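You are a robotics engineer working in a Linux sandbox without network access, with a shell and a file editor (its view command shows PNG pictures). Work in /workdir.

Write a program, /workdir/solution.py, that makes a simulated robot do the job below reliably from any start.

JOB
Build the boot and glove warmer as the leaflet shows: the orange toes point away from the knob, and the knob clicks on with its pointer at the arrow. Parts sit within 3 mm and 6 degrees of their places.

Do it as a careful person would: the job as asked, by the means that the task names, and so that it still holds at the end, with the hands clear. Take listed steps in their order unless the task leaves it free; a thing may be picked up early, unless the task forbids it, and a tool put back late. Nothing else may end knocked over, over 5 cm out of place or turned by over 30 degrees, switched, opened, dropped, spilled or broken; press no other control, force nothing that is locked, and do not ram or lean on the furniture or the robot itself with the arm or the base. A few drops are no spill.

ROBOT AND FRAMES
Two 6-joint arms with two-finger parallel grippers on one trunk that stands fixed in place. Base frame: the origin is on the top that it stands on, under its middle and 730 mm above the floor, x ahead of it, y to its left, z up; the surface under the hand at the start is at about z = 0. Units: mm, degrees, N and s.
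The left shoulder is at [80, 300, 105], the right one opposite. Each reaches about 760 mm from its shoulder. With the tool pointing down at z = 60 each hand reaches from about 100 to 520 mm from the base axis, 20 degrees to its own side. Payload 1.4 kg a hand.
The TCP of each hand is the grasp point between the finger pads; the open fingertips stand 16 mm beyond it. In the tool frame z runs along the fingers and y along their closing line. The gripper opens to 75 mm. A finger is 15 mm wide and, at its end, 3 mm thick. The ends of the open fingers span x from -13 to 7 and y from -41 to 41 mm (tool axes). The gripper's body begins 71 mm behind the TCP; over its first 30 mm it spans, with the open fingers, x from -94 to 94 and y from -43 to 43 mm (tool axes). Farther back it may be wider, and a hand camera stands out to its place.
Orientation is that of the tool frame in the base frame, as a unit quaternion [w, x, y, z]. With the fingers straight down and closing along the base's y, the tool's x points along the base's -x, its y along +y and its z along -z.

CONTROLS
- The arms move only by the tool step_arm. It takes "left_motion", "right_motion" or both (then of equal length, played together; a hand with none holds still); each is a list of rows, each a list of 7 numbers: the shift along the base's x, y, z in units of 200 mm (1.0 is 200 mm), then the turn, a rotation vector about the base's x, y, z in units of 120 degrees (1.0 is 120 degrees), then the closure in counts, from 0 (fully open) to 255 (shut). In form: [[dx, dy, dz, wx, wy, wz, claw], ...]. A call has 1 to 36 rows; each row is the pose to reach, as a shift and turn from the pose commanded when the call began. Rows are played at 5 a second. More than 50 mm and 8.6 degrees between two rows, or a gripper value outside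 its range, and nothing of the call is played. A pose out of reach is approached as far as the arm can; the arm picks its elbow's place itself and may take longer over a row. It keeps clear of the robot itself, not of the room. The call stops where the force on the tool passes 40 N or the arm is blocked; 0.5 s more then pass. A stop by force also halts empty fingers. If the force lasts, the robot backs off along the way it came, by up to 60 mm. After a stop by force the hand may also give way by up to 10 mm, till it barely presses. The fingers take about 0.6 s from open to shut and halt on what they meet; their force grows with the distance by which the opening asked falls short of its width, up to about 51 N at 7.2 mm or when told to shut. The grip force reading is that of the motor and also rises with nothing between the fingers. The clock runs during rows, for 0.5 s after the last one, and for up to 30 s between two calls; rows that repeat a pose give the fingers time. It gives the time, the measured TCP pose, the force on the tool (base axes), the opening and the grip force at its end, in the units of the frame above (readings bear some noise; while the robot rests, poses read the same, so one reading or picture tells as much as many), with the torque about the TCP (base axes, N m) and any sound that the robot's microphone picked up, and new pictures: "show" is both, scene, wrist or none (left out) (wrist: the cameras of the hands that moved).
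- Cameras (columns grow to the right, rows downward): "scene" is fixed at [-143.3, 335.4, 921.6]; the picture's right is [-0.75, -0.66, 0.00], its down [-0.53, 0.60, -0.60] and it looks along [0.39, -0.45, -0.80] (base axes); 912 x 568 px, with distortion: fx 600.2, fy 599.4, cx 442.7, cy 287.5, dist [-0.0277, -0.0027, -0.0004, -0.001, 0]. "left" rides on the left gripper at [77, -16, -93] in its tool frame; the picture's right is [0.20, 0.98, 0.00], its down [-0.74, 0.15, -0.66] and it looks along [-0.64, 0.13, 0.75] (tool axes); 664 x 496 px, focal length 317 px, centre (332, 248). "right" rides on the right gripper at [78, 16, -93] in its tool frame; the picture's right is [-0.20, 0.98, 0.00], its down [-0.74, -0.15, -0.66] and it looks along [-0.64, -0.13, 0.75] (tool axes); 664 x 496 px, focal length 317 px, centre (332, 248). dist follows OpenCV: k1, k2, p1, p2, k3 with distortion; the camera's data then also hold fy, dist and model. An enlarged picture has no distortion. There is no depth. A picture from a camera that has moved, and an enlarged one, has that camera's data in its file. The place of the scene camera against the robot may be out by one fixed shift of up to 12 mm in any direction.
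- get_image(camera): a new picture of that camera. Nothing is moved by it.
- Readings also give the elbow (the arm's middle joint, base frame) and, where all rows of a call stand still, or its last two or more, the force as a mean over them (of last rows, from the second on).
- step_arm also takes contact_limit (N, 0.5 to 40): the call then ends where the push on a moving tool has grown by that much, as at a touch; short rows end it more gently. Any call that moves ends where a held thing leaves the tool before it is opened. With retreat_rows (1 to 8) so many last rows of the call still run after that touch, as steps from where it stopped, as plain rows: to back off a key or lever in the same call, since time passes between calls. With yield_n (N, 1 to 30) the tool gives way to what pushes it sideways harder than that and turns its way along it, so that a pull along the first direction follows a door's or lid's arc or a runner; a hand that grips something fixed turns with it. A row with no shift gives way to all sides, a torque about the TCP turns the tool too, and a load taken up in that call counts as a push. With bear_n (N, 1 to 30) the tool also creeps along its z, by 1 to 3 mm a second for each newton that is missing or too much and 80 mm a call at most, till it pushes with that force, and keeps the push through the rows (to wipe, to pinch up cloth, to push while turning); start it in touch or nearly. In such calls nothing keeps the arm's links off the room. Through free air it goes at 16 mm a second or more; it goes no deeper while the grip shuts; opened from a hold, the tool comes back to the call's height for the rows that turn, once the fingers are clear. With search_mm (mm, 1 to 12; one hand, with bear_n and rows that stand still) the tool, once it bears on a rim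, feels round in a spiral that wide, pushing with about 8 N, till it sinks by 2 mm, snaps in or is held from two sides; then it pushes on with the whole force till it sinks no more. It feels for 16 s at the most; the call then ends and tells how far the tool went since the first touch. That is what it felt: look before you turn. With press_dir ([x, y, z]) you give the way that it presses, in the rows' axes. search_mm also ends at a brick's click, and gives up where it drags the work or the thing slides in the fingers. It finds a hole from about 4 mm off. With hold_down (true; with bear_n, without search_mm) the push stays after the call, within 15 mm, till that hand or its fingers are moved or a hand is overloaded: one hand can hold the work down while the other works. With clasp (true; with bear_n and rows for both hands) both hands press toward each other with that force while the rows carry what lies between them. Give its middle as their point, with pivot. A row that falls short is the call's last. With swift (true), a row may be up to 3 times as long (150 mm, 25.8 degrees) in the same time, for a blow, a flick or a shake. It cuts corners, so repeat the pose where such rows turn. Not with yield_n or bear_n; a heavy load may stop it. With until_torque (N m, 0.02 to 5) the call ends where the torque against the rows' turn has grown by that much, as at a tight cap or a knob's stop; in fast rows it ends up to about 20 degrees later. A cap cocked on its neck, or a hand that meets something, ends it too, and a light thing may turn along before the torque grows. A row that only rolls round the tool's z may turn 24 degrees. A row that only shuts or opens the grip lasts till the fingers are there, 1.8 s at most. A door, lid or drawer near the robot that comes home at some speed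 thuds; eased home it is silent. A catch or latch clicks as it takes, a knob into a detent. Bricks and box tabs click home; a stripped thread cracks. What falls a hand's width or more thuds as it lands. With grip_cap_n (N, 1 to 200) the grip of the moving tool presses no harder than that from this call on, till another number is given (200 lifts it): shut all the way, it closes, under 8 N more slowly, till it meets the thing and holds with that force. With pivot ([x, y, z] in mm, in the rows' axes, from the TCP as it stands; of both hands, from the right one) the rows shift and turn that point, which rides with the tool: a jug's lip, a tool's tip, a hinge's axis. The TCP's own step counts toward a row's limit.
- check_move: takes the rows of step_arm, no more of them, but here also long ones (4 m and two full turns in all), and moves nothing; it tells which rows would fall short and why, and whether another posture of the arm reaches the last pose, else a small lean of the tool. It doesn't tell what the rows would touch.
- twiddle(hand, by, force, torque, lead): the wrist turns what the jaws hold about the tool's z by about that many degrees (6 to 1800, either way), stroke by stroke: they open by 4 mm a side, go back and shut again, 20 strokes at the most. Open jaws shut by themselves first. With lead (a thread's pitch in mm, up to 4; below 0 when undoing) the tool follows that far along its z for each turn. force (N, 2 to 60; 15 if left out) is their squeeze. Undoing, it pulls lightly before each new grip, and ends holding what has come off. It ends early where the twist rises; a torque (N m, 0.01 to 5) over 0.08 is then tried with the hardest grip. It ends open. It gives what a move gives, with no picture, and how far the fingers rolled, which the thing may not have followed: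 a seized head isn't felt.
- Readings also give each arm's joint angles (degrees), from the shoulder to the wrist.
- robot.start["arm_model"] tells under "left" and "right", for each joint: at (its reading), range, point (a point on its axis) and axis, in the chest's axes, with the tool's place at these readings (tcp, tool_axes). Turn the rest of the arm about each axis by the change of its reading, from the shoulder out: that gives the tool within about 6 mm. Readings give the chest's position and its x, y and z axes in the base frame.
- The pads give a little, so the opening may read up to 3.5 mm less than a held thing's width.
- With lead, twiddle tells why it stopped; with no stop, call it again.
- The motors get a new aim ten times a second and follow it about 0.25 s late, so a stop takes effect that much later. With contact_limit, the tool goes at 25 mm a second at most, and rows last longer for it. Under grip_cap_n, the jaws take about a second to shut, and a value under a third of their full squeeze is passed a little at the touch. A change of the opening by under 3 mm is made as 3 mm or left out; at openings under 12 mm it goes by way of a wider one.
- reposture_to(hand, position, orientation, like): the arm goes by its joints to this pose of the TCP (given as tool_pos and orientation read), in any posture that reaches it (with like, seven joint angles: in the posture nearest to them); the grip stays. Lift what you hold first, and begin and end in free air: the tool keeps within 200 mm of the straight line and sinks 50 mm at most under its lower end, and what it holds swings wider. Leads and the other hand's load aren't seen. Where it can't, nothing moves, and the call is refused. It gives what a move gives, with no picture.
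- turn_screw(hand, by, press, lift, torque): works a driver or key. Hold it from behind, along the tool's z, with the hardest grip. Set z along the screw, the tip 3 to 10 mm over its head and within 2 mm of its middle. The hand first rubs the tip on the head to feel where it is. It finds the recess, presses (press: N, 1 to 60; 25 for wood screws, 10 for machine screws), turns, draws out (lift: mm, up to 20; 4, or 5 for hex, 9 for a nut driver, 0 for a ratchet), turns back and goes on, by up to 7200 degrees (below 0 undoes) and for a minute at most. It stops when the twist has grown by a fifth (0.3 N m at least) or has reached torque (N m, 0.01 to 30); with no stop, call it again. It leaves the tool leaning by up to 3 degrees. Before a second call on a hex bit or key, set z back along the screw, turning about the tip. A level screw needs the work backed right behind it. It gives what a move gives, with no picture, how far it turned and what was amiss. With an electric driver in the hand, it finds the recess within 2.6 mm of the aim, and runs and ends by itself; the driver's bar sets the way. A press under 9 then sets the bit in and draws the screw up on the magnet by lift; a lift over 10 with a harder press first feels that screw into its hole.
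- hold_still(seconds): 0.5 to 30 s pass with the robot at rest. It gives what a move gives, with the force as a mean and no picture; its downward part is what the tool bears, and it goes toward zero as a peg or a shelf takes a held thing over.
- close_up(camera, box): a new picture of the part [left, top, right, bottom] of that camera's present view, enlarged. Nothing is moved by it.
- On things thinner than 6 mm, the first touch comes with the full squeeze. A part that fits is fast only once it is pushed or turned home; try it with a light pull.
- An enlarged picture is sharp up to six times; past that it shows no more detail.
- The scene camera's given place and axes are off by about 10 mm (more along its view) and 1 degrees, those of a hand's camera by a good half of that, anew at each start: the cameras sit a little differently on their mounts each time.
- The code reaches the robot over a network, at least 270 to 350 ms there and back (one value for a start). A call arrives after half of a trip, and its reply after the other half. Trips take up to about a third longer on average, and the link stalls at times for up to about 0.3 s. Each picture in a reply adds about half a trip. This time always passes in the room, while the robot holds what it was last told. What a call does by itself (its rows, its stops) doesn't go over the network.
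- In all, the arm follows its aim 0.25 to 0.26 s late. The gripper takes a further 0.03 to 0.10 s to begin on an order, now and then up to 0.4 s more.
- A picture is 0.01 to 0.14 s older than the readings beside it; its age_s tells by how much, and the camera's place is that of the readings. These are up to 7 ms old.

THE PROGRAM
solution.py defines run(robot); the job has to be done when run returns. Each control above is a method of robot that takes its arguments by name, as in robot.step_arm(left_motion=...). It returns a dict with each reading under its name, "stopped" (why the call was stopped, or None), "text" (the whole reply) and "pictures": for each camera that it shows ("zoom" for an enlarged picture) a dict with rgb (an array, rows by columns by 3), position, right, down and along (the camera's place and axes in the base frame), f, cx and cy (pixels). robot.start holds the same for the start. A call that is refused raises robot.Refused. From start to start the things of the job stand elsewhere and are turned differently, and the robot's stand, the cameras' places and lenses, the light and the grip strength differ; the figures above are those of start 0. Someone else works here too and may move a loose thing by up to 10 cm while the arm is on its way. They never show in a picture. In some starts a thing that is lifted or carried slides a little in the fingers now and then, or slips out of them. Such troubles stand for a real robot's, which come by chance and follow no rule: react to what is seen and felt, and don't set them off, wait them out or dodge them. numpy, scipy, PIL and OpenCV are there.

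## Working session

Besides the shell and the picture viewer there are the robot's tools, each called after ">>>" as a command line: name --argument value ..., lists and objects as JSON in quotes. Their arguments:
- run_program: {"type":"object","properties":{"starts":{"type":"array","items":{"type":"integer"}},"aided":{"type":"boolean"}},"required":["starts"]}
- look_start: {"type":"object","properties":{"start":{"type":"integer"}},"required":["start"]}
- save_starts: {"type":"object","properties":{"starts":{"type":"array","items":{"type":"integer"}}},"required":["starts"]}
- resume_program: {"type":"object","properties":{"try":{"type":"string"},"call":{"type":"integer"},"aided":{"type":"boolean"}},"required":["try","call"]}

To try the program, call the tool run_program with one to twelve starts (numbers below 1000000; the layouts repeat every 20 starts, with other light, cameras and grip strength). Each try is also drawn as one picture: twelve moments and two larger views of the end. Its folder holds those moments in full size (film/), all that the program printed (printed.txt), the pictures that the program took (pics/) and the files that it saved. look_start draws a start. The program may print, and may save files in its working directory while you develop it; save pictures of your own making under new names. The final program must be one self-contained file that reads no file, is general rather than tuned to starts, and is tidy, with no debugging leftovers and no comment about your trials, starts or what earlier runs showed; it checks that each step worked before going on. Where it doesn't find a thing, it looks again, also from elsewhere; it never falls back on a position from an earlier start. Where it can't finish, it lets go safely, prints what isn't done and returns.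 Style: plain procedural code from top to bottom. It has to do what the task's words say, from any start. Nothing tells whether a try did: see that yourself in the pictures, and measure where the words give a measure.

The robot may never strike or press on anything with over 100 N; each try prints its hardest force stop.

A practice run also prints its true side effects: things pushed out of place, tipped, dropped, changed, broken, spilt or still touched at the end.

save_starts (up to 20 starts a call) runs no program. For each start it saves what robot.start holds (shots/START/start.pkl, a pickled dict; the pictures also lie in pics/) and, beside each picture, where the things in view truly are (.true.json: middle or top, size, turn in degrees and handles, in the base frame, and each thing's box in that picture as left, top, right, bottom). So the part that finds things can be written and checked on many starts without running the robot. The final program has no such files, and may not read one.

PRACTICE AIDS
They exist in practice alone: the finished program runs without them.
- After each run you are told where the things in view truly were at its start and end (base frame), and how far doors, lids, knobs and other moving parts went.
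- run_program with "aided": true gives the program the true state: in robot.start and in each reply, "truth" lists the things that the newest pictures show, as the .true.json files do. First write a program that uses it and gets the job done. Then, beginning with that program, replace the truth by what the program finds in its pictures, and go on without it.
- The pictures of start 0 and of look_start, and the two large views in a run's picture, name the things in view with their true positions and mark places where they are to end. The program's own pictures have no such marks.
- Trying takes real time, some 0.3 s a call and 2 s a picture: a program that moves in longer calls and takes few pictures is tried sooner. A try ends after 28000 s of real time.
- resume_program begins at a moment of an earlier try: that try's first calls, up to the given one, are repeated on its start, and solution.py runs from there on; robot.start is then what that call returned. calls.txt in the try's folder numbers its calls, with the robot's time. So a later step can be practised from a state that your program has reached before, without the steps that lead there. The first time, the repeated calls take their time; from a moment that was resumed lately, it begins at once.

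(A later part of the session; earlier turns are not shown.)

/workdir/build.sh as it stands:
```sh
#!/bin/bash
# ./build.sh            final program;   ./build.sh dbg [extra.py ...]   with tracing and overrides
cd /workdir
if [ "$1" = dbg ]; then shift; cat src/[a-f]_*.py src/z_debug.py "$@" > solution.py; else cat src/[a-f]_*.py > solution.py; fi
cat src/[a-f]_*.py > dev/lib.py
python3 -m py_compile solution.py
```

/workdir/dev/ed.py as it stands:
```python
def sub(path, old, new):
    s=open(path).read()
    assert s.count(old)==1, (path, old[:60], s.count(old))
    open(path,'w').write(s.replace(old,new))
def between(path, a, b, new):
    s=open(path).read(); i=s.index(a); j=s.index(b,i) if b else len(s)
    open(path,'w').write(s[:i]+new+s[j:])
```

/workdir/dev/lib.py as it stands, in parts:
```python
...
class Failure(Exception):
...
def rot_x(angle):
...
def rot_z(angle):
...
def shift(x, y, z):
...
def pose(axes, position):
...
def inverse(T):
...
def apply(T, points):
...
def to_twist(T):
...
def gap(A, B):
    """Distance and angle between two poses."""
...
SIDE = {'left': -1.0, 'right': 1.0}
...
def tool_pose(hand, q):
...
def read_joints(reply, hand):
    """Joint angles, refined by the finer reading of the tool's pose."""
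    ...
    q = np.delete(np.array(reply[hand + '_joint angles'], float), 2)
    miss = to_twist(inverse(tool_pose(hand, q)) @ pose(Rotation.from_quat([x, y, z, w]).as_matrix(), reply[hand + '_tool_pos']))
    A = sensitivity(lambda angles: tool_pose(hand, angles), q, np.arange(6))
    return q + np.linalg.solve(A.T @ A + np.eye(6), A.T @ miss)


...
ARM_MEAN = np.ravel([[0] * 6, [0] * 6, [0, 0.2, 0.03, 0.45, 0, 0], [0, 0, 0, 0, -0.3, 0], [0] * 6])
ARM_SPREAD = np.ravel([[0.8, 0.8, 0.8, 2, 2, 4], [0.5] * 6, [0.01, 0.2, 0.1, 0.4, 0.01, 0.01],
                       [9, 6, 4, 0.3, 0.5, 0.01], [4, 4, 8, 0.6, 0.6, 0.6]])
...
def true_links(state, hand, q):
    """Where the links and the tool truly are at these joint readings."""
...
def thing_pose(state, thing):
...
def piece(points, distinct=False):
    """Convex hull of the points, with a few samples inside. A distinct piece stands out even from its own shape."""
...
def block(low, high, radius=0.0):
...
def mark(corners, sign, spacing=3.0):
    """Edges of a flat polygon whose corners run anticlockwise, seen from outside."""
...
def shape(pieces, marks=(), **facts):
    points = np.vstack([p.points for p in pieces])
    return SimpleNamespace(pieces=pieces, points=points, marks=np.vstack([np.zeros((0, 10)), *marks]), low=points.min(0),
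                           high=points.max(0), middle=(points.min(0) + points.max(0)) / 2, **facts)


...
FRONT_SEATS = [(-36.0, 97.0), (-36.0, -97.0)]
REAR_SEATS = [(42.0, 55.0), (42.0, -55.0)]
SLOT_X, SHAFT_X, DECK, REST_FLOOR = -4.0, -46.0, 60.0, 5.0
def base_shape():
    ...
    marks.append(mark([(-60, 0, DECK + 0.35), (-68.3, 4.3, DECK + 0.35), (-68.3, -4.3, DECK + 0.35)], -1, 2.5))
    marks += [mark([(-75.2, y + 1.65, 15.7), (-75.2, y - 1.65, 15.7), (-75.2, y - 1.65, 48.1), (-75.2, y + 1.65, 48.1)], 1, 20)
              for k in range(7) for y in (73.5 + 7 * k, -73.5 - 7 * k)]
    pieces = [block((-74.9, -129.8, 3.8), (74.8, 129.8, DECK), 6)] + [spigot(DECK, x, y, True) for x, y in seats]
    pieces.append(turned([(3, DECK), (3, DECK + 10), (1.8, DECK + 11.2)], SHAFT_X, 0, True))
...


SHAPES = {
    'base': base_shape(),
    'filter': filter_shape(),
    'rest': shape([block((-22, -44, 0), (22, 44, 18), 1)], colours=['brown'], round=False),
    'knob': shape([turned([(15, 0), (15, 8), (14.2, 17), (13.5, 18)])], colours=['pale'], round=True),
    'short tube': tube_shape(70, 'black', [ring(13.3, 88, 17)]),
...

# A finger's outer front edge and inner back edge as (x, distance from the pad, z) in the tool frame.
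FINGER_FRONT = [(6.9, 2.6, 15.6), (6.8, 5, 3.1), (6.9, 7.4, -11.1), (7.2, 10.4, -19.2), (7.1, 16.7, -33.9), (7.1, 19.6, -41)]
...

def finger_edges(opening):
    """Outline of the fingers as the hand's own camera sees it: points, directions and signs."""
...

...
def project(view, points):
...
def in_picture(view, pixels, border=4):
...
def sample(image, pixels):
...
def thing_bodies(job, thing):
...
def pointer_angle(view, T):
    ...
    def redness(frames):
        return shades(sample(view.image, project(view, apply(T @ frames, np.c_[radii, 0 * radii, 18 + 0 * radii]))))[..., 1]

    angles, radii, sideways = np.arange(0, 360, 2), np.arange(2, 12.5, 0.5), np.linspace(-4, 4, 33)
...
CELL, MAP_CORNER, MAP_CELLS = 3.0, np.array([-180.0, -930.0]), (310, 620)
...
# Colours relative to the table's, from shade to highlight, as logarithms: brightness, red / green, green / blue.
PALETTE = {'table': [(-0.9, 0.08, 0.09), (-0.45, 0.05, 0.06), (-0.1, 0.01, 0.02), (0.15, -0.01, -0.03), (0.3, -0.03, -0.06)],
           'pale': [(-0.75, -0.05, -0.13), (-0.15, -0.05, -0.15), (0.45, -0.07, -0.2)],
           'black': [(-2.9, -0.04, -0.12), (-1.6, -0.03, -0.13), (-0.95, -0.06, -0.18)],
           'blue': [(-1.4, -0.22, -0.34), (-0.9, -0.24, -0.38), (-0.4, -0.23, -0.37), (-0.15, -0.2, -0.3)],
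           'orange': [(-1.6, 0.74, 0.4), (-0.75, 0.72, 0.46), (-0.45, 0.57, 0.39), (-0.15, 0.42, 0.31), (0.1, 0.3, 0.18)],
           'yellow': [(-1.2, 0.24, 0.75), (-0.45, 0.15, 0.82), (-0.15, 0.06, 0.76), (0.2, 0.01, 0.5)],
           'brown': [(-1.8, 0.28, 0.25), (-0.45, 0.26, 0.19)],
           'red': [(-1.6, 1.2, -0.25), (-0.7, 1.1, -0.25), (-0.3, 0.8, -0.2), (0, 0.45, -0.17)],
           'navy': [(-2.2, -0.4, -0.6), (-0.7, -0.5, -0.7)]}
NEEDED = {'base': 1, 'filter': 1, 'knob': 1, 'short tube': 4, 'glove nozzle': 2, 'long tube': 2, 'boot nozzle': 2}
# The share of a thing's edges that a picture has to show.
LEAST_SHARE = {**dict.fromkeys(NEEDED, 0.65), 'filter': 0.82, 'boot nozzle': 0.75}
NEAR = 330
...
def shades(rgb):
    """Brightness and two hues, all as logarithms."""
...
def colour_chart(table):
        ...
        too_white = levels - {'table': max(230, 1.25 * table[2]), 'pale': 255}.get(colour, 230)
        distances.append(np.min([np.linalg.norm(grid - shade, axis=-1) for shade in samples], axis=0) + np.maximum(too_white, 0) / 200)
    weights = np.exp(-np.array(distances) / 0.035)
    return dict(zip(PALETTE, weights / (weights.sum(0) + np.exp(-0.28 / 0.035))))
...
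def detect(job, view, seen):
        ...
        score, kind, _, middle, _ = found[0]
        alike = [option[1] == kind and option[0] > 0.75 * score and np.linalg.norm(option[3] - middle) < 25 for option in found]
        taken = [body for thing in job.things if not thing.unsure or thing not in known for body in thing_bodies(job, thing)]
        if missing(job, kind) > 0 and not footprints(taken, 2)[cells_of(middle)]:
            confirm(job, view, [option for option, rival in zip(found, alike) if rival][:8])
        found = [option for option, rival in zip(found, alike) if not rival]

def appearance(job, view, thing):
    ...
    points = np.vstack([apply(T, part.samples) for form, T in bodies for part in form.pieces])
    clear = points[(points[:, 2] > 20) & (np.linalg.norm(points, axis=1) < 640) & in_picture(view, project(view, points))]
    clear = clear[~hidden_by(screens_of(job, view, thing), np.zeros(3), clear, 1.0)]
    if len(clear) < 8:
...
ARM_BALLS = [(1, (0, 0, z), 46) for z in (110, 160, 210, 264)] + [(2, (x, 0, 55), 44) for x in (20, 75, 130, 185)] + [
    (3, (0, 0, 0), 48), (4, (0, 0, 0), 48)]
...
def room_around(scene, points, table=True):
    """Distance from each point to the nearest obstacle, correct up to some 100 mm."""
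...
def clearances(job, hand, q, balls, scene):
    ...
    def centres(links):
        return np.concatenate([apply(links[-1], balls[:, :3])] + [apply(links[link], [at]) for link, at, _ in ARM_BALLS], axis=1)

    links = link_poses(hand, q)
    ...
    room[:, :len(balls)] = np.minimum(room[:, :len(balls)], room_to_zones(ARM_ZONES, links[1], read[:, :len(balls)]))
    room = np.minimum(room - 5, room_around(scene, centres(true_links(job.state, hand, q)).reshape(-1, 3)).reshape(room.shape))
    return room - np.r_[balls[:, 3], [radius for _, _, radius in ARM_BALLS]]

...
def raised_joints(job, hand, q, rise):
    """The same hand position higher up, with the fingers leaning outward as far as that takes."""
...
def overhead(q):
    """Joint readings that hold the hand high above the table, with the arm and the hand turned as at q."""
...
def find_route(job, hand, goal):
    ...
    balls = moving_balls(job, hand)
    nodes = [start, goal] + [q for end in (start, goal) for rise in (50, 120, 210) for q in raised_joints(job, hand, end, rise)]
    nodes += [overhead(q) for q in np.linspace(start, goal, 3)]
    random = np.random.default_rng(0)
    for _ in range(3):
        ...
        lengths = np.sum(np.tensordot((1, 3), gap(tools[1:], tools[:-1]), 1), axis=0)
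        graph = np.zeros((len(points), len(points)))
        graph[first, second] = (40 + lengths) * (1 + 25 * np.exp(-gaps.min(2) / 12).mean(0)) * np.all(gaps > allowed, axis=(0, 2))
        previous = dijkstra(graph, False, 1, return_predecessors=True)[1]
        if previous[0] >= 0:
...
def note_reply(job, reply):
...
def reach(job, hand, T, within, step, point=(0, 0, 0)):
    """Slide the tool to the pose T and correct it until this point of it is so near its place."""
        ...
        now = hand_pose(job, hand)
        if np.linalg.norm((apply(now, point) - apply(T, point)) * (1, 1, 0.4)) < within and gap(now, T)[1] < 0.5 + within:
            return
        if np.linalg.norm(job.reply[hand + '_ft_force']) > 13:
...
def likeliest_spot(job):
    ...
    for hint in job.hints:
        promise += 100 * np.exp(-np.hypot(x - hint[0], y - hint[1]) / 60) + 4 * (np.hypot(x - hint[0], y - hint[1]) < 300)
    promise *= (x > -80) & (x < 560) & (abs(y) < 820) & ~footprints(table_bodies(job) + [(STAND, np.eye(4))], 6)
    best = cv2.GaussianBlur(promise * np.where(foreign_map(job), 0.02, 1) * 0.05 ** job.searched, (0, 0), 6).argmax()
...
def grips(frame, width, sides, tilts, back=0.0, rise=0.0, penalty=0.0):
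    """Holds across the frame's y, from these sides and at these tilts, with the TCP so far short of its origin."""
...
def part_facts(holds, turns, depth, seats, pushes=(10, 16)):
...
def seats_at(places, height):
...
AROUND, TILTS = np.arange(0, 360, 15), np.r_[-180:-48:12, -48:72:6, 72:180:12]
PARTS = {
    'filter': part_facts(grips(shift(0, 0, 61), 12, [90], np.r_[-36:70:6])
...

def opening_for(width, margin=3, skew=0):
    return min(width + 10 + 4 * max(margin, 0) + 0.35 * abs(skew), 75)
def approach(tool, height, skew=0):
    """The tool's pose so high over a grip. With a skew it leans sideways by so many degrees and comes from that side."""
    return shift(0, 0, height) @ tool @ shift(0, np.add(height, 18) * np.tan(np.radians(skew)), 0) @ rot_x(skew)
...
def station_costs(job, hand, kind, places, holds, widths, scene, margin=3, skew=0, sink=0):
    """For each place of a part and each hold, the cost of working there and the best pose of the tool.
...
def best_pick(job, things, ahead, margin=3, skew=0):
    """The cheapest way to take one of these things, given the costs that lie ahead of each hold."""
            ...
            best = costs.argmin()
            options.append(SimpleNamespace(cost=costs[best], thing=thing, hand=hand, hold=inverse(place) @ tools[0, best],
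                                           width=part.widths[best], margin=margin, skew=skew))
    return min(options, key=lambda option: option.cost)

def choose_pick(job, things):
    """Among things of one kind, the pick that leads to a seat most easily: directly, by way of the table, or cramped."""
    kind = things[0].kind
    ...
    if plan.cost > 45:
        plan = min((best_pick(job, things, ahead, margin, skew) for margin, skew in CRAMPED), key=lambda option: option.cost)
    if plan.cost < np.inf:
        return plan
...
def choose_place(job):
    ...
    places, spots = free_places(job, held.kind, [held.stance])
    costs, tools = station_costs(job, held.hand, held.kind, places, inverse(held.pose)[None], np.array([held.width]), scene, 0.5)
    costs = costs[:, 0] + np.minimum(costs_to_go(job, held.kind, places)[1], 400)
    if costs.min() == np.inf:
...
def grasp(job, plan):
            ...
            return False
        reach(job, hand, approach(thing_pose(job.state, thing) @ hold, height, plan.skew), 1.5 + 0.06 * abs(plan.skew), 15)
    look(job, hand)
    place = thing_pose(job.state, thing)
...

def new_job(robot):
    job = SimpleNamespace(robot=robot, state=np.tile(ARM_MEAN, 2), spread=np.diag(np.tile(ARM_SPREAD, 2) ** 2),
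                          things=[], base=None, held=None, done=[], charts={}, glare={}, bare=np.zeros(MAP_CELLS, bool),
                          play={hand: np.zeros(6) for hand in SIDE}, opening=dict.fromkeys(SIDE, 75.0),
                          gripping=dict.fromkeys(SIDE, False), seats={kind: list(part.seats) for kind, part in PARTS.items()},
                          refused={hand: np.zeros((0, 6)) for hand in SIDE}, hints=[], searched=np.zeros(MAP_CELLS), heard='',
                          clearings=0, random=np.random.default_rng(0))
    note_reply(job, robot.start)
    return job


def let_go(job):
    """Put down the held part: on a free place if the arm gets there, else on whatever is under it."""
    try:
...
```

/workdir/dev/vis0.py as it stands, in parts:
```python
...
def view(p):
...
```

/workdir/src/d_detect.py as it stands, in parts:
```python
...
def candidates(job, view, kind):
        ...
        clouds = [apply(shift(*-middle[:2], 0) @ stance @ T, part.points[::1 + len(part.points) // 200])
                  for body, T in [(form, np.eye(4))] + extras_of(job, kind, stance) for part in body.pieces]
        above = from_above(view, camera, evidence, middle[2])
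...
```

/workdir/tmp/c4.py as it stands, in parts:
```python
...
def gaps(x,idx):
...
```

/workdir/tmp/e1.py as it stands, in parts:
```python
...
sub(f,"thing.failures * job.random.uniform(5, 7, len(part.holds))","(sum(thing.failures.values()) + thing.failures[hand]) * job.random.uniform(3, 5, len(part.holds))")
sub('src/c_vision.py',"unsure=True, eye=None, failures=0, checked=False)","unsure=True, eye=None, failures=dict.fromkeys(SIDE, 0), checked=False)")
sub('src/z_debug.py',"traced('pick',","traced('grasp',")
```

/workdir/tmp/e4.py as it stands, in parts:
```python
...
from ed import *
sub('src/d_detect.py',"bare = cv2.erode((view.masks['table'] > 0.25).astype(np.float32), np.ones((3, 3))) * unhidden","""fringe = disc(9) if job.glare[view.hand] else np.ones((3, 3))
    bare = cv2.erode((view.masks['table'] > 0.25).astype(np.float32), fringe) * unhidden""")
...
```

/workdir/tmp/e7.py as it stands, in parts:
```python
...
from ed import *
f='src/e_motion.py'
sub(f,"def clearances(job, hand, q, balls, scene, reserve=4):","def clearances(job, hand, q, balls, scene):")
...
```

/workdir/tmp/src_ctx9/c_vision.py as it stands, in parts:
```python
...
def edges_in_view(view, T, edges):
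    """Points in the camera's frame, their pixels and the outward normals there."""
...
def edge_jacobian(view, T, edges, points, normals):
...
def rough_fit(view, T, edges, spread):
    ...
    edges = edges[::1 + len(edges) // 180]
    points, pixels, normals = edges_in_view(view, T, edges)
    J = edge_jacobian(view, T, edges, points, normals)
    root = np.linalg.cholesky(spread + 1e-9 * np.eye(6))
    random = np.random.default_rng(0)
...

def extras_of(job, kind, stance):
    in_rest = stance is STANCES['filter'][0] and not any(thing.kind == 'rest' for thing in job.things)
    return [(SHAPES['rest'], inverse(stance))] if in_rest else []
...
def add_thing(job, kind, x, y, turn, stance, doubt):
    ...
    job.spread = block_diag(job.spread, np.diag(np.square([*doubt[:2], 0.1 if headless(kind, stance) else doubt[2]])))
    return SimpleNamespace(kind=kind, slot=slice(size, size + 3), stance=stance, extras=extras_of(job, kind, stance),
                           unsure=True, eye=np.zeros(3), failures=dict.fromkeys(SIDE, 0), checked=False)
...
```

```bash
cd /workdir && export OMP_NUM_THREADS=1; cp dev/lib.py tmp/lib_028.py; python3 - <<'E'
import sys;sys.path.insert(0,'dev')
from ed import *
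A,B,C,D,E_,F=['src/%s.py'%n for n in('a_geom','b_models','c_vision','d_detect','e_motion','f_task')]
sub(A,"""    miss = to_twist(inverse(tool_pose(hand, q)) @ pose(Rotation.from_quat([x, y, z, w]).as_matrix(), reply[hand + '_tool_pos']))
""","""    reading = pose(Rotation.from_quat([x, y, z, w]).as_matrix(), reply[hand + '_tool_pos'])
    miss = to_twist(inverse(tool_pose(hand, q)) @ reading)
""")
sub(B,"""    return SimpleNamespace(pieces=pieces, points=points, marks=np.vstack([np.zeros((0, 10)), *marks]), low=points.min(0),
                           high=points.max(0), middle=(points.min(0) + points.max(0)) / 2, **facts)
""","""    low, high = points.min(0), points.max(0)
    return SimpleNamespace(pieces=pieces, points=points, marks=np.vstack([np.zeros((0, 10)), *marks]),
                           low=low, high=high, middle=(low + high) / 2, **facts)
""")
sub(B,"""    marks += [mark([(-75.2, y + 1.65, 15.7), (-75.2, y - 1.65, 15.7), (-75.2, y - 1.65, 48.1), (-75.2, y + 1.65, 48.1)], 1, 20)
              for k in range(7) for y in (73.5 + 7 * k, -73.5 - 7 * k)]
""","""    vent = np.array([(-75.2, 1.65, 15.7), (-75.2, -1.65, 15.7), (-75.2, -1.65, 48.1), (-75.2, 1.65, 48.1)])
    marks += [mark(vent + (0, y, 0), 1, 20) for k in range(7) for y in (73.5 + 7 * k, -73.5 - 7 * k)]
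""")
between(B,"# A finger's outer front edge","def finger_edges",'''# A finger's outer front edge, its inner back edge and four sections, as (x, distance from the pad, z) in the tool frame.
FINGER_FRONT = [(6.9, 2.6, 15.6), (6.8, 5, 3.1), (6.9, 7.4, -11.1),
                (7.2, 10.4, -19.2), (7.1, 16.7, -33.9), (7.1, 19.6, -41)]
FINGER_BACK = [(6.2, 0.1, 15.5), (-3.9, 0.1, 15.4), (-15.4, 0.1, 3), (-20.6, 0.4, -2.8), (-42.4, 1.8, -27)]
FINGER_SECTIONS = [[(7, 0, 16), (7, 3, 16), (-4, 0, 16), (-4, 3, 16)],
                   [(7, 0, -11), (7, 7.5, -11), (-28, 0, -11), (-28, 6, -11)],
                   [(9, 0, -41), (9, 20, -41), (-56, 0, -41), (-56, 15, -41)],
                   [(14, 0, -66), (14, 22, -66), (-78, 0, -66), (-78, 22, -66)]]


def hand_shape(opening):
    pieces = [piece([(x, s * (opening / 2 + y), z) for x, y, z in lower + upper])
              for lower, upper in zip(FINGER_SECTIONS, FINGER_SECTIONS[1:]) for s in (1, -1)]
    return shape(pieces + [block((-94, -58, -100), (10, 58, -62))], colours=['black', 'pale', 'blue'])


''')
sub(B,"# A finger's outer front edge, its inner back edge and four sections, as (x, distance from the pad, z) in the tool frame.","# A finger's outer front edge, inner back edge and four sections, as (x, distance from the pad, z) in the tool frame.")
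sub(C,"""        return shades(sample(view.image, project(view, apply(T @ frames, np.c_[radii, 0 * radii, 18 + 0 * radii]))))[..., 1]
""","""        points = apply(T @ frames, [(radius, 0, 18) for radius in radii])
        return shades(sample(view.image, project(view, points)))[..., 1]
""")
between(D,"PALETTE = ","NEEDED = ",'''PALETTE = {
    'table': [(-0.9, 0.08, 0.09), (-0.45, 0.05, 0.06), (-0.1, 0.01, 0.02), (0.15, -0.01, -0.03), (0.3, -0.03, -0.06)],
    'pale': [(-0.75, -0.05, -0.13), (-0.15, -0.05, -0.15), (0.45, -0.07, -0.2)],
    'black': [(-2.9, -0.04, -0.12), (-1.6, -0.03, -0.13), (-0.95, -0.06, -0.18)],
    'blue': [(-1.4, -0.22, -0.34), (-0.9, -0.24, -0.38), (-0.4, -0.23, -0.37), (-0.15, -0.2, -0.3)],
    'orange': [(-1.6, 0.74, 0.4), (-0.75, 0.72, 0.46), (-0.45, 0.57, 0.39), (-0.15, 0.42, 0.31), (0.1, 0.3, 0.18)],
    'yellow': [(-1.2, 0.24, 0.75), (-0.45, 0.15, 0.82), (-0.15, 0.06, 0.76), (0.2, 0.01, 0.5)],
    'brown': [(-1.8, 0.28, 0.25), (-0.45, 0.26, 0.19)],
    'red': [(-1.6, 1.2, -0.25), (-0.7, 1.1, -0.25), (-0.3, 0.8, -0.2), (0, 0.45, -0.17)],
    'navy': [(-2.2, -0.4, -0.6), (-0.7, -0.5, -0.7)],
}
''')
sub(D,"""        distances.append(np.min([np.linalg.norm(grid - shade, axis=-1) for shade in samples], axis=0) + np.maximum(too_white, 0) / 200)
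""","""        nearest = np.min([np.linalg.norm(grid - shade, axis=-1) for shade in samples], axis=0)
        distances.append(nearest + np.maximum(too_white, 0) / 200)
""")
sub(D,"""        alike = [option[1] == kind and option[0] > 0.75 * score and np.linalg.norm(option[3] - middle) < 25 for option in found]
        taken = [body for thing in job.things if not thing.unsure or thing not in known for body in thing_bodies(job, thing)]
""","""        alike = [option[1] == kind and option[0] > 0.75 * score and np.linalg.norm(option[3] - middle) < 25
                 for option in found]
        taken = [body for thing in job.things if not thing.unsure or thing not in known
                 for body in thing_bodies(job, thing)]
""")
sub(D,"""    clear = points[(points[:, 2] > 20) & (np.linalg.norm(points, axis=1) < 640) & in_picture(view, project(view, points))]
""","""    ahead = (points[:, 2] > 20) & (np.linalg.norm(points, axis=1) < 640)
    clear = points[ahead & in_picture(view, project(view, points))]
""")
sub(E_,"""        return np.concatenate([apply(links[-1], balls[:, :3])] + [apply(links[link], [at]) for link, at, _ in ARM_BALLS], axis=1)
""","""        on_arm = [apply(links[link], [at]) for link, at, _ in ARM_BALLS]
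        return np.concatenate([apply(links[-1], balls[:, :3])] + on_arm, axis=1)
""")
sub(E_,"""    room = np.minimum(room - 5, room_around(scene, centres(true_links(job.state, hand, q)).reshape(-1, 3)).reshape(room.shape))
""","""    true = centres(true_links(job.state, hand, q))
    room = np.minimum(room - 5, room_around(scene, true.reshape(-1, 3)).reshape(room.shape))
""")
sub(E_,"""    nodes = [start, goal] + [q for end in (start, goal) for rise in (50, 120, 210) for q in raised_joints(job, hand, end, rise)]
    nodes += [overhead(q) for q in np.linspace(start, goal, 3)]
""","""    raised = [q for end in (start, goal) for rise in (50, 120, 210) for q in raised_joints(job, hand, end, rise)]
    nodes = [start, goal] + raised + [overhead(q) for q in np.linspace(start, goal, 3)]
""")
sub(E_,"""        graph = np.zeros((len(points), len(points)))
        graph[first, second] = (40 + lengths) * (1 + 25 * np.exp(-gaps.min(2) / 12).mean(0)) * np.all(gaps > allowed, axis=(0, 2))
""","""        closeness = np.exp(-gaps.min(2) / 12).mean(0)
        graph = np.zeros((len(points), len(points)))
        graph[first, second] = (40 + lengths) * (1 + 25 * closeness) * np.all(gaps > allowed, axis=(0, 2))
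""")
sub(E_,"""        if np.linalg.norm((apply(now, point) - apply(T, point)) * (1, 1, 0.4)) < within and gap(now, T)[1] < 0.5 + within:
""","""        miss = np.linalg.norm((apply(now, point) - apply(T, point)) * (1, 1, 0.4))
        if miss < within and gap(now, T)[1] < 0.5 + within:
""")
sub(E_,"""        promise += 100 * np.exp(-np.hypot(x - hint[0], y - hint[1]) / 60) + 4 * (np.hypot(x - hint[0], y - hint[1]) < 300)
""","""        distance = np.hypot(x - hint[0], y - hint[1])
        promise += 100 * np.exp(-distance / 60) + 4 * (distance < 300)
""")
between(F,"PARTS = {","def opening_for",'''FILTER_HOLDS = (grips(shift(0, 0, 61), 12, [90], np.r_[-36:70:6])
                + grips(shift(0, 0, 55), 30, [0], [-108, -90, -72, -60, -54, -48, 48, 54, 60, 72, 90, 108], 13))
KNOB_HOLDS = (grips(shift(0, 0, 9), 30, AROUND, TILTS, 8, 3)
              + grips(shift(0, 0, 13), 30, AROUND + 7.5, np.r_[-12:48:6], 11, penalty=6))
GLOVE_HOLDS = grips(shift(0, 0, 20), 42, [0], TILTS) + grips(shift(0, 0, 20), 42, [0], TILTS, 12, penalty=14)
BOOT_HOLDS = [hold for x, z, tilts, back, penalty in [
    (0, 36, TILTS, 0, 0), (25, 42, TILTS, 0, 8), (42, 47, TILTS, 0, 16), (-12, 46, TILTS, 0, 12),
    (-12, 47, TILTS[1::2], 11, 24), (15, 47, TILTS[1::2], 11, 24), (42, 47, TILTS[1::2], 11, 24),
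    (0, 12, [-138, -132, -126, 126, 132, 138], 0, 8),
] for hold in grips(shift(x, 0, z), 42, [0, 180], tilts, back, penalty=penalty)]
BOOT_HOLDS += grips(shift(0, 0, 28) @ rot_x(90), 56, [0, 180], np.r_[-180:180:6], 9)
FIRM = (16, 22, 28, 30)
PARTS = {
    'filter': part_facts(FILTER_HOLDS, [0, 180], 40, [shift(SLOT_X, 0, 20)], FIRM),
    'knob': part_facts(KNOB_HOLDS, [0], 11.5, [shift(SHAFT_X, 0, DECK) @ rot_z(180)], FIRM),
    'short tube': part_facts(grips(shift(0, 0, 50), 42, [0], TILTS), AROUND, 18,
                             seats_at(FRONT_SEATS + REAR_SEATS, DECK)),
    'glove nozzle': part_facts(GLOVE_HOLDS, AROUND, 18, seats_at(FRONT_SEATS, DECK + 70)),
    'long tube': part_facts(grips(shift(0, 0, 72), 42, [0], TILTS), AROUND, 18, seats_at(REAR_SEATS, DECK + 70)),
    'boot nozzle': part_facts(BOOT_HOLDS, [0], 18, seats_at(REAR_SEATS, DECK + 170)),
}
HOVER = 18
# Margins and skews that are tried where a part stands close to something.
CRAMPED = [(3, 0), (0, 0), (0, 8), (0, -8), (0, 16), (0, -16), (0, 27), (0, -27), (-12, 27), (-12, -27)]


''')
sub(F,'''"""The tool's pose so high over a grip. With a skew it leans sideways by so many degrees and comes from that side."""''','''"""The tool's pose so high over a grip. With a skew it leans sideways by that angle and comes from that side."""''')
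sub(F,"""            options.append(SimpleNamespace(cost=costs[best], thing=thing, hand=hand, hold=inverse(place) @ tools[0, best],
                                           width=part.widths[best], margin=margin, skew=skew))
""","""            options.append(SimpleNamespace(cost=costs[best], thing=thing, hand=hand, margin=margin, skew=skew,
                                           hold=inverse(place) @ tools[0, best], width=part.widths[best]))
""")
sub(F,'''"""Among things of one kind, the pick that leads to a seat most easily: directly, by way of the table, or cramped."""''','''"""Among things of one kind, the pick that leads to a seat most easily, directly or by way of the table."""''')
sub(F,"""        plan = min((best_pick(job, things, ahead, margin, skew) for margin, skew in CRAMPED), key=lambda option: option.cost)
""","""        options = [best_pick(job, things, ahead, margin, skew) for margin, skew in CRAMPED]
        plan = min(options, key=lambda option: option.cost)
""")
sub(F,"""    costs, tools = station_costs(job, held.hand, held.kind, places, inverse(held.pose)[None], np.array([held.width]), scene, 0.5)
""","""    holds, widths = inverse(held.pose)[None], np.array([held.width])
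    costs, tools = station_costs(job, held.hand, held.kind, places, holds, widths, scene, 0.5)
""")
sub(F,"""        reach(job, hand, approach(thing_pose(job.state, thing) @ hold, height, plan.skew), 1.5 + 0.06 * abs(plan.skew), 15)
""","""        tool = approach(thing_pose(job.state, thing) @ hold, height, plan.skew)
        reach(job, hand, tool, 1.5 + 0.06 * abs(plan.skew), 15)
""")
between(F,"def new_job(robot):","def let_go",'''def new_job(robot):
    job = SimpleNamespace(
        robot=robot, random=np.random.default_rng(0), heard='', clearings=0,
        state=np.tile(ARM_MEAN, 2), spread=np.diag(np.tile(ARM_SPREAD, 2) ** 2), charts={}, glare={},
        things=[], base=None, held=None, done=[], seats={kind: list(part.seats) for kind, part in PARTS.items()},
        bare=np.zeros(MAP_CELLS, bool), searched=np.zeros(MAP_CELLS), hints=[],
        opening=dict.fromkeys(SIDE, 75.0), gripping=dict.fromkeys(SIDE, False),
        play={hand: np.zeros(6) for hand in SIDE}, refused={hand: np.zeros((0, 6)) for hand in SIDE})
    note_reply(job, robot.start)
    return job


''')
E
./build.sh dbg; awk 'length>120{print FILENAME":"FNR}' src/[a-f]_*.py; python3 - <<'E'
import sys;sys.path[:0]=['dev','tmp']
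import lib,lib_028 as o,numpy as np,ast,re
for k in lib.PARTS:
    a,b=lib.PARTS[k],o.PARTS[k];assert all(np.allclose(getattr(a,f),getattr(b,f)) for f in vars(a)),k
for k in lib.SHAPES: assert np.allclose(lib.SHAPES[k].marks,o.SHAPES[k].marks)
assert lib.CRAMPED==o.CRAMPED and lib.PALETTE==o.PALETTE and np.allclose(lib.hand_shape(30).points,o.hand_shape(30).points)
src=open('dev/lib.py').read();t=ast.parse(src)
for n in t.body:
    names=[n.name] if isinstance(n,(ast.FunctionDef,ast.ClassDef)) else [x.id for a in getattr(n,'targets',[]) for x in ast.walk(a) if isinstance(x,ast.Name)]
    for m in names:
        if len(re.findall(r'\b%s\b'%m,src))<2: print('unused',m)
    if isinstance(n,ast.FunctionDef):
        st={x.id for x in ast.walk(n) if isinstance(x,ast.Name) and isinstance(x.ctx,ast.Store)}|{a.arg for a in n.args.args};ld={x.id for x in ast.walk(n) if isinstance(x,ast.Name) and isinstance(x.ctx,ast.Load)}
        if st-ld-{'_'}: print(n.name,st-ld-{'_'})
print('ok',src.count('\n'))
E
```

```text
rough_fit {'pixels'}
extras_of {'kind'}
ok 2033
```

```bash
cd /workdir && python3 - <<'E'
import sys;sys.path.insert(0,'dev')
from ed import *
sub('src/c_vision.py',"""    points, pixels, normals = edges_in_view(view, T, edges)
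    J = edge_jacobian(view, T, edges, points, normals)
    root""","""    points, _, normals = edges_in_view(view, T, edges)
    J = edge_jacobian(view, T, edges, points, normals)
    root""")
sub('src/c_vision.py',"def extras_of(job, kind, stance):\n",'def extras_of(job, stance):\n    """The filter stands in its rest until it is first lifted."""\n')
sub('src/c_vision.py',"extras=extras_of(job, kind, stance)","extras=extras_of(job, stance)")
sub('src/d_detect.py',"extras_of(job, kind, stance)","extras_of(job, stance)")
E
./build.sh dbg; grep -c "extras_of" src/z_debug.py; (nohup sh -c 'for i in $(seq 120); do free -m | awk "/Mem/{print \$3}"; sleep 15; done' > tmp/mem.txt 2>&1 &)
```

```text
0
```

>>> run_program --starts '[303,307,308,309,312,314,300,311]'

```text
start 303: the program ran to its end; ended at 742 s after 396 calls; force stops 0; side effects: none; picture: runs/029_start303/film.png
truly, at the start (base frame, mm): short tube middle [350.0, -448.0, 44.0], turned -160.0 degrees; short tube middle [342.0, -280.0, 44.0], turned -111.0 degrees; short tube middle [340.0, -535.0, 44.0], turned 26.0 degrees; short tube middle [119.0, -566.0, 44.0], turned 6.0 degrees; long tube middle [367.0, -127.0, 59.0], turned -10.0 degrees; boot nozzle middle [35.0, -106.0, 28.0], turned -148.0 degrees; glove nozzle middle [93.0, -22.0, 32.0], turned 91.0 degrees; long tube middle [191.0, -708.0, 59.0], turned -167.0 degrees; boot nozzle middle [103.0, -759.0, 28.0], turned -2.0 degrees; glove nozzle middle [242.0, -554.0, 32.0], turned -132.0 degrees; air filter middle [275.0, -151.0, 36.0], turned -1.0 degrees; timer knob middle [281.0, -669.0, 9.0], turned 72.0 degrees; work glove box middle [350.0, 245.0, 40.0], turned -92.0 degrees; leaflet middle [545.0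, -276.0, 133.0], turned -91.0 degrees; warmer base middle [205.0, -350.0, 39.0], turned -90.0 degrees; filter rest middle [275.0, -151.0, 9.0], turned -1.0 degrees
truly, at the end (base frame, mm): short tube middle [169.0, -446.0, 104.0], turned -145.0 degrees; short tube middle [169.0, -253.0, 104.0], turned -96.0 degrees; short tube middle [247.0, -295.0, 104.0], turned 85.0 degrees; short tube middle [248.0, -405.0, 104.0], turned 51.0 degrees; long tube middle [248.0, -405.0, 189.0], turned -71.0 degrees; boot nozzle middle [263.0, -406.0, 258.0], turned -89.0 degrees; glove nozzle middle [169.0, -254.0, 162.0], turned 166.0 degrees; boot nozzle middle [263.0, -295.0, 258.0], turned -90.0 degrees; glove nozzle middle [170.0, -446.0, 162.0], turned -72.0 degrees; warmer base middle [205.0, -350.0, 39.0], turned -90.0 degrees
The warmer is built.
done 12 calls 396 looks 123 real 1127 s cpu 75

start 307: the program ran to its end; ended at 789 s after 419 calls; force stops 0; side effects: none; picture: runs/029_start307/film.png
truly, at the start (base frame, mm): short tube middle [401.0, 366.0, 44.0], turned -60.0 degrees; short tube middle [54.0, 148.0, 44.0], turned -10.0 degrees; short tube middle [330.0, -141.0, 44.0], turned 152.0 degrees; short tube middle [208.0, -102.0, 44.0], turned 124.0 degrees; long tube middle [268.0, 629.0, 59.0], turned 82.0 degrees; boot nozzle middle [191.0, 511.0, 28.0], turned 97.0 degrees; glove nozzle middle [43.0, 473.0, 32.0], turned -108.0 degrees; long tube middle [219.0, 18.0, 59.0], turned 65.0 degrees; boot nozzle middle [194.0, -228.0, 28.0], turned 7.0 degrees; glove nozzle middle [296.0, -71.0, 32.0], turned -84.0 degrees; air filter middle [260.0, 369.0, 36.0], turned -1.0 degrees; timer knob middle [368.0, 25.0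, 9.0], turned 128.0 degrees; snow boot box middle [338.0, -403.0, 60.0], turned -94.0 degrees; warmer base middle [205.0, 200.0, 39.0], turned -90.0 degrees; leaflet middle [513.0, 76.0, 133.0], turned -93.0 degrees; boot liner box middle [650.0, -400.0, 80.0], turned -99.0 degrees
truly, at the end (base frame, mm): short tube middle [247.0, 145.0, 104.0], turned -120.0 degrees; short tube middle [169.0, 103.0, 104.0], turned -54.0 degrees; short tube middle [169.0, 297.0, 104.0], turned -118.0 degrees; short tube middle [247.0, 255.0, 104.0], turned 170.0 degrees; long tube middle [248.0, 144.0, 189.0], turned -24.0 degrees; boot nozzle middle [262.0, 254.0, 258.0], turned -89.0 degrees; glove nozzle middle [169.0, 296.0, 162.0], turned -108.0 degrees; long tube middle [247.0, 254.0, 189.0], turned 81.0 degrees; boot nozzle middle [263.0, 145.0, 258.0], turned -89.0 degrees; glove nozzle middle [169.0, 104.0, 162.0], turned -54.0 degrees; air filter middle [201.0, 200.0, 51.0], turned -90.0 degrees; timer knob middle [159.0, 200.0, 69.0], turned -89.0 degrees; work glove box middle [350.0, 795.0, 40.0], turned -92.0 degrees; filter rest middle [260.0, 369.0, 9.0], turned -1.0 degrees
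The warmer is built.
done 12 calls 419 looks 123 real 1152 s cpu 69

start 308: the program ran to its end; ended at 850 s after 453 calls; force stops 0; side effects: none; picture: runs/029_start308/film.png
truly, at the start (base frame, mm): short tube middle [300.0, 98.0, 44.0], turned -155.0 degrees; short tube middle [414.0, 119.0, 44.0], turned 69.0 degrees; short tube middle [430.0, -365.0, 44.0], turned 92.0 degrees; short tube middle [448.0, -254.0, 44.0], turned 54.0 degrees; long tube middle [265.0, 198.0, 59.0], turned -31.0 degrees; boot nozzle middle [84.0, -113.0, 28.0], turned -177.0 degrees; glove nozzle middle [161.0, 43.0, 32.0], turned -108.0 degrees; long tube middle [302.0, -479.0, 59.0], turned -146.0 degrees; boot nozzle middle [214.0, -374.0, 28.0], turned 87.0 degrees; glove nozzle middle [459.0, -483.0, 32.0], turned 137.0 degrees; air filter middle [259.0, -15.0, 36.0], turned 9.0 degrees; timer knob middle [86.0, -462.0, 9.0], turned 70.0 degrees; work glove box middle [400.0, 395.0, 40.0], turned -92.0 degrees; flower pot middle [680.0, 420.0, 60.0], turned -90.0 degrees; snow boot box middle [400.0, -795.0, 60.0], turned -88.0 degrees; filter rest middle [259.0, -15.0, 9.0], turned 9.0 degrees
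truly, at the end (base frame, mm): short tube middle [219.0, -103.0, 104.0], turned 175.0 degrees; short tube middle [298.0, -255.0, 104.0], turned 39.0 degrees; short tube middle [297.0, -145.0, 104.0], turned 123.0 degrees; short tube middle [220.0, -297.0, 104.0], turned -7.0 degrees; long tube middle [298.0, -255.0, 189.0], turned -77.0 degrees; boot nozzle middle [313.0, -254.0, 258.0], turned -90.0 degrees; glove nozzle middle [220.0, -297.0, 162.0], turned 162.0 degrees; long tube middle [297.0, -144.0, 189.0], turned -86.0 degrees; boot nozzle middle [312.0, -144.0, 258.0], turned -90.0 degrees; glove nozzle middle [219.0, -102.0, 162.0], turned -147.0 degrees; air filter middle [251.0, -200.0, 51.0], turned -90.0 degrees; timer knob middle [209.0, -200.0, 69.0], turned -90.0 degrees; snow boot box middle [400.0, -795.0, 60.0], turned -88.0 degrees
The warmer is built.
done 12 calls 453 looks 125 real 1243 s cpu 78

start 309: the program ran to its end; ended at 868 s after 464 calls; force stops 0; side effects: none; picture: runs/029_start309/film.png
truly, at the start (base frame, mm): short tube middle [294.0, 239.0, 44.0], turned -127.0 degrees; short tube middle [319.0, 350.0, 44.0], turned 145.0 degrees; short tube middle [152.0, -318.0, 44.0], turned 53.0 degrees; short tube middle [95.0, -80.0, 44.0], turned -131.0 degrees; long tube middle [428.0, -36.0, 59.0], turned -179.0 degrees; boot nozzle middle [10.0, 180.0, 28.0], turned 68.0 degrees; glove nozzle middle [396.0, 84.0, 32.0], turned -164.0 degrees; long tube middle [142.0, -445.0, 59.0], turned 135.0 degrees; boot nozzle middle [260.0, -474.0, 28.0], turned 82.0 degrees; glove nozzle middle [354.0, -526.0, 32.0], turned 106.0 degrees; air filter middle [229.0, 89.0, 36.0], turned -35.0 degrees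; timer knob middle [369.0, -432.0, 9.0], turned 42.0 degrees; work glove box middle [400.0, 495.0, 40.0], turned -92.0 degrees; warmer base middle [255.0, -100.0, 39.0], turned -90.0 degrees; filter rest middle [229.0, 89.0, 9.0], turned -35.0 degrees; leaflet middle [578.0, 25.0, 133.0], turned -88.0 degrees
truly, at the end (base frame, mm): short tube middle [219.0, -2.0, 104.0], turned -172.0 degrees; short tube middle [219.0, -197.0, 104.0], turned 10.0 degrees; short tube middle [297.0, -45.0, 104.0], turned -130.0 degrees; short tube middle [297.0, -155.0, 104.0], turned -175.0 degrees; long tube middle [297.0, -45.0, 189.0], turned -119.0 degrees; boot nozzle middle [312.0, -45.0, 258.0], turned -90.0 degrees; glove nozzle middle [220.0, -197.0, 162.0], turned -120.0 degrees; long tube middle [297.0, -154.0, 189.0], turned 168.0 degrees; boot nozzle middle [311.0, -154.0, 258.0], turned -91.0 degrees; glove nozzle middle [219.0, -2.0, 162.0], turned -90.0 degrees; air filter middle [252.0, -101.0, 51.0], turned -90.0 degrees; timer knob middle [209.0, -100.0, 69.0], turned -89.0 degrees; snow boot box middle [400.0, -695.0, 60.0], turned -88.0 degrees
filter: the right arm was held up on its way
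filter: the right arm was held up on its way
The warmer is built.
done 12 calls 464 looks 128 real 1293 s cpu 78

start 312: the program ran to its end; ended at 825 s after 431 calls; force stops 0; side effects: none; picture: runs/029_start312/film.png
truly, at the start (base frame, mm): short tube middle [261.0, 126.0, 44.0], turned 31.0 degrees; short tube middle [156.0, 64.0, 44.0], turned -172.0 degrees; short tube middle [385.0, -581.0, 44.0], turned -166.0 degrees; short tube middle [287.0, -526.0, 44.0], turned 110.0 degrees; long tube middle [276.0, 5.0, 59.0], turned -142.0 degrees; boot nozzle middle [393.0, -110.0, 28.0], turned 77.0 degrees; glove nozzle middle [53.0, 151.0, 32.0], turned 88.0 degrees; long tube middle [433.0, -281.0, 59.0], turned -13.0 degrees; boot nozzle middle [51.0, -461.0, 28.0], turned 72.0 degrees; glove nozzle middle [172.0, -459.0, 32.0], turned -48.0 degrees; air filter middle [99.0, -75.0, 36.0], turned 5.0 degrees; timer knob middle [136.0, -375.0, 9.0], turned 156.0 degrees; work glove box middle [400.0, 395.0, 40.0], turned -92.0 degrees; leaflet middle [590.0, -329.0, 133.0], turned -85.0 degrees; warmer base middle [255.0, -200.0, 39.0], turned -90.0 degrees; flower pot middle [680.0, 420.0, 60.0], turned -90.0 degrees
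truly, at the end (base frame, mm): short tube middle [297.0, -145.0, 104.0], turned 1.0 degrees; short tube middle [219.0, -104.0, 104.0], turned 169.0 degrees; short tube middle [298.0, -255.0, 104.0], turned 171.0 degrees; long tube middle [297.0, -146.0, 189.0], turned -140.0 degrees; boot nozzle middle [313.0, -255.0, 258.0], turned -90.0 degrees; long tube middle [298.0, -255.0, 189.0], turned -43.0 degrees; boot nozzle middle [312.0, -146.0, 258.0], turned -90.0 degrees; glove nozzle middle [218.0, -104.0, 162.0], turned 87.0 degrees; air filter middle [251.0, -200.0, 51.0], turned 90.0 degrees; snow boot box middle [400.0, -795.0, 60.0], turned -88.0 degrees
The warmer is built.
done 12 calls 431 looks 131 real 1264 s cpu 87

start 314: the program ran to its end; ended at 755 s after 397 calls; force stops 0; side effects: none; picture: runs/029_start314/film.png
truly, at the start (base frame, mm): short tube middle [412.0, 118.0, 44.0], turned -83.0 degrees; short tube middle [450.0, 204.0, 44.0], turned -144.0 degrees; short tube middle [191.0, -338.0, 44.0], turned 46.0 degrees; short tube middle [116.0, 44.0, 44.0], turned 36.0 degrees; long tube middle [188.0, 400.0, 59.0], turned -70.0 degrees; boot nozzle middle [449.0, 321.0, 28.0], turned -158.0 degrees; glove nozzle middle [153.0, 488.0, 32.0], turned 72.0 degrees; long tube middle [259.0, -121.0, 59.0], turned 41.0 degrees; glove nozzle middle [112.0, -90.0, 32.0], turned -99.0 degrees; air filter middle [229.0, 303.0, 36.0], turned 33.0 degrees; timer knob middle [158.0, -240.0, 9.0], turned 65.0 degrees; filter rest middle [229.0, 303.0, 9.0], turned 33.0 degrees; snow boot box middle [400.0, -495.0, 60.0], turned -88.0 degrees; warmer base middle [255.0, 100.0, 39.0], turned -90.0 degrees; leaflet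 middle [615.0, 29.0, 133.0], turned -93.0 degrees; boot liner box middle [700.0, -500.0, 80.0], turned -99.0 degrees
truly, at the end (base frame, mm): short tube middle [297.0, 155.0, 104.0], turned -38.0 degrees; short tube middle [219.0, 196.0, 104.0], turned -55.0 degrees; short tube middle [297.0, 45.0, 104.0], turned 61.0 degrees; short tube middle [219.0, 3.0, 104.0], turned 96.0 degrees; long tube middle [297.0, 155.0, 189.0], turned -176.0 degrees; boot nozzle middle [312.0, 155.0, 258.0], turned -90.0 degrees; glove nozzle middle [219.0, 196.0, 162.0], turned -123.0 degrees; long tube middle [297.0, 46.0, 189.0], turned 56.0 degrees; boot nozzle middle [313.0, 46.0, 258.0], turned -90.0 degrees; glove nozzle middle [220.0, 2.0, 162.0], turned -55.0 degrees; air filter middle [251.0, 99.0, 51.0], turned -90.0 degrees; timer knob middle [209.0, 100.0, 69.0], turned -90.0 degrees; work glove box middle [400.0, 695.0, 40.0], turned -92.0 degrees; snow boot box middle [400.0, -495.0, 60.0], turned -88.0 degrees; filter rest middle [228.0, 303.0, 9.0], turned 33.0 degrees
The warmer is built.
done 12 calls 397 looks 116 real 1081 s cpu 70

start 300: the program ran to its end; ended at 735 s after 405 calls; force stops 0; side effects: none; picture: runs/029_start300/film.png
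truly, at the start (base frame, mm): short tube middle [159.0, 9.0, 44.0], turned 46.0 degrees; short tube middle [425.0, -105.0, 44.0], turned -100.0 degrees; short tube middle [232.0, -528.0, 44.0], turned -67.0 degrees; short tube middle [267.0, -423.0, 44.0], turned -81.0 degrees; long tube middle [149.0, 214.0, 59.0], turned -169.0 degrees; boot nozzle middle [40.0, 112.0, 28.0], turned -9.0 degrees; glove nozzle middle [228.0, 117.0, 32.0], turned -14.0 degrees; long tube middle [472.0, -568.0, 59.0], turned 45.0 degrees; boot nozzle middle [146.0, -458.0, 28.0], turned -113.0 degrees; glove nozzle middle [415.0, -452.0, 32.0], turned -16.0 degrees; air filter middle [312.0, 27.0, 36.0], turned 5.0 degrees; timer knob middle [385.0, -527.0, 9.0], turned -1.0 degrees; work glove box middle [400.0, 395.0, 40.0], turned -92.0 degrees; snow boot box middle [400.0, -795.0, 60.0], turned -88.0 degrees; filter rest middle [312.0, 27.0, 9.0], turned 5.0 degrees; flower pot middle [680.0, 420.0, 60.0], turned -90.0 degrees
truly, at the end (base frame, mm): short tube middle [220.0, -103.0, 104.0], turned 16.0 degrees; short tube middle [219.0, -297.0, 104.0], turned -113.0 degrees; short tube middle [297.0, -255.0, 104.0], turned -6.0 degrees; short tube middle [297.0, -145.0, 104.0], turned -20.0 degrees; long tube middle [298.0, -255.0, 189.0], turned 162.0 degrees; boot nozzle middle [311.0, -145.0, 258.0], turned -90.0 degrees; glove nozzle middle [219.0, -297.0, 162.0], turned -102.0 degrees; long tube middle [296.0, -145.0, 189.0], turned 110.0 degrees; boot nozzle middle [313.0, -255.0, 258.0], turned -90.0 degrees; glove nozzle middle [220.0, -103.0, 162.0], turned 44.0 degrees; air filter middle [251.0, -199.0, 51.0], turned 90.0 degrees; timer knob middle [209.0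, -200.0, 69.0], turned -88.0 degrees
The warmer is built.
done 12 calls 405 looks 123 real 1125 s cpu 79

start 311: the program ran to its end; ended at 740 s after 402 calls; force stops 0; side effects: none; picture: runs/029_start311/film.png
truly, at the start (base frame, mm): short tube middle [335.0, -19.0, 44.0], turned 106.0 degrees; short tube middle [-22.0, -195.0, 44.0], turned -70.0 degrees; short tube middle [384.0, -310.0, 44.0], turned 138.0 degrees; short tube middle [407.0, -672.0, 44.0], turned 113.0 degrees; long tube middle [373.0, -211.0, 59.0], turned 60.0 degrees; boot nozzle middle [84.0, -104.0, 28.0], turned -131.0 degrees; glove nozzle middle [222.0, -22.0, 32.0], turned 11.0 degrees; long tube middle [372.0, -506.0, 59.0], turned -160.0 degrees; boot nozzle middle [3.0, -431.0, 28.0], turned -60.0 degrees; glove nozzle middle [4.0, -500.0, 32.0], turned 167.0 degrees; air filter middle [211.0, -152.0, 36.0], turned 6.0 degrees; timer knob middle [213.0, -633.0, 9.0], turned 170.0 degrees; work glove box middle [350.0, 245.0, 40.0], turned -92.0 degrees; leaflet middle [563.0, -373.0, 133.0], turned -94.0 degrees; warmer base middle [205.0, -350.0, 39.0], turned -90.0 degrees; flower pot middle [630.0, 270.0, 60.0], turned -90.0 degrees
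truly, at the end (base frame, mm): short tube middle [170.0, -253.0, 104.0], turned -175.0 degrees; short tube middle [169.0, -447.0, 104.0], turned 153.0 degrees; short tube middle [247.0, -295.0, 104.0], turned 143.0 degrees; long tube middle [248.0, -405.0, 189.0], turned 15.0 degrees; boot nozzle middle [263.0, -405.0, 258.0], turned -89.0 degrees; glove nozzle middle [170.0, -253.0, 162.0], turned -4.0 degrees; long tube middle [248.0, -295.0, 189.0], turned -101.0 degrees; boot nozzle middle [263.0, -294.0, 258.0], turned -90.0 degrees; timer knob middle [159.0, -350.0, 69.0], turned -90.0 degrees; warmer base middle [205.0, -350.0, 39.0], turned -90.0 degrees
The warmer is built.
done 12 calls 402 looks 123 real 1153 s cpu 74
```

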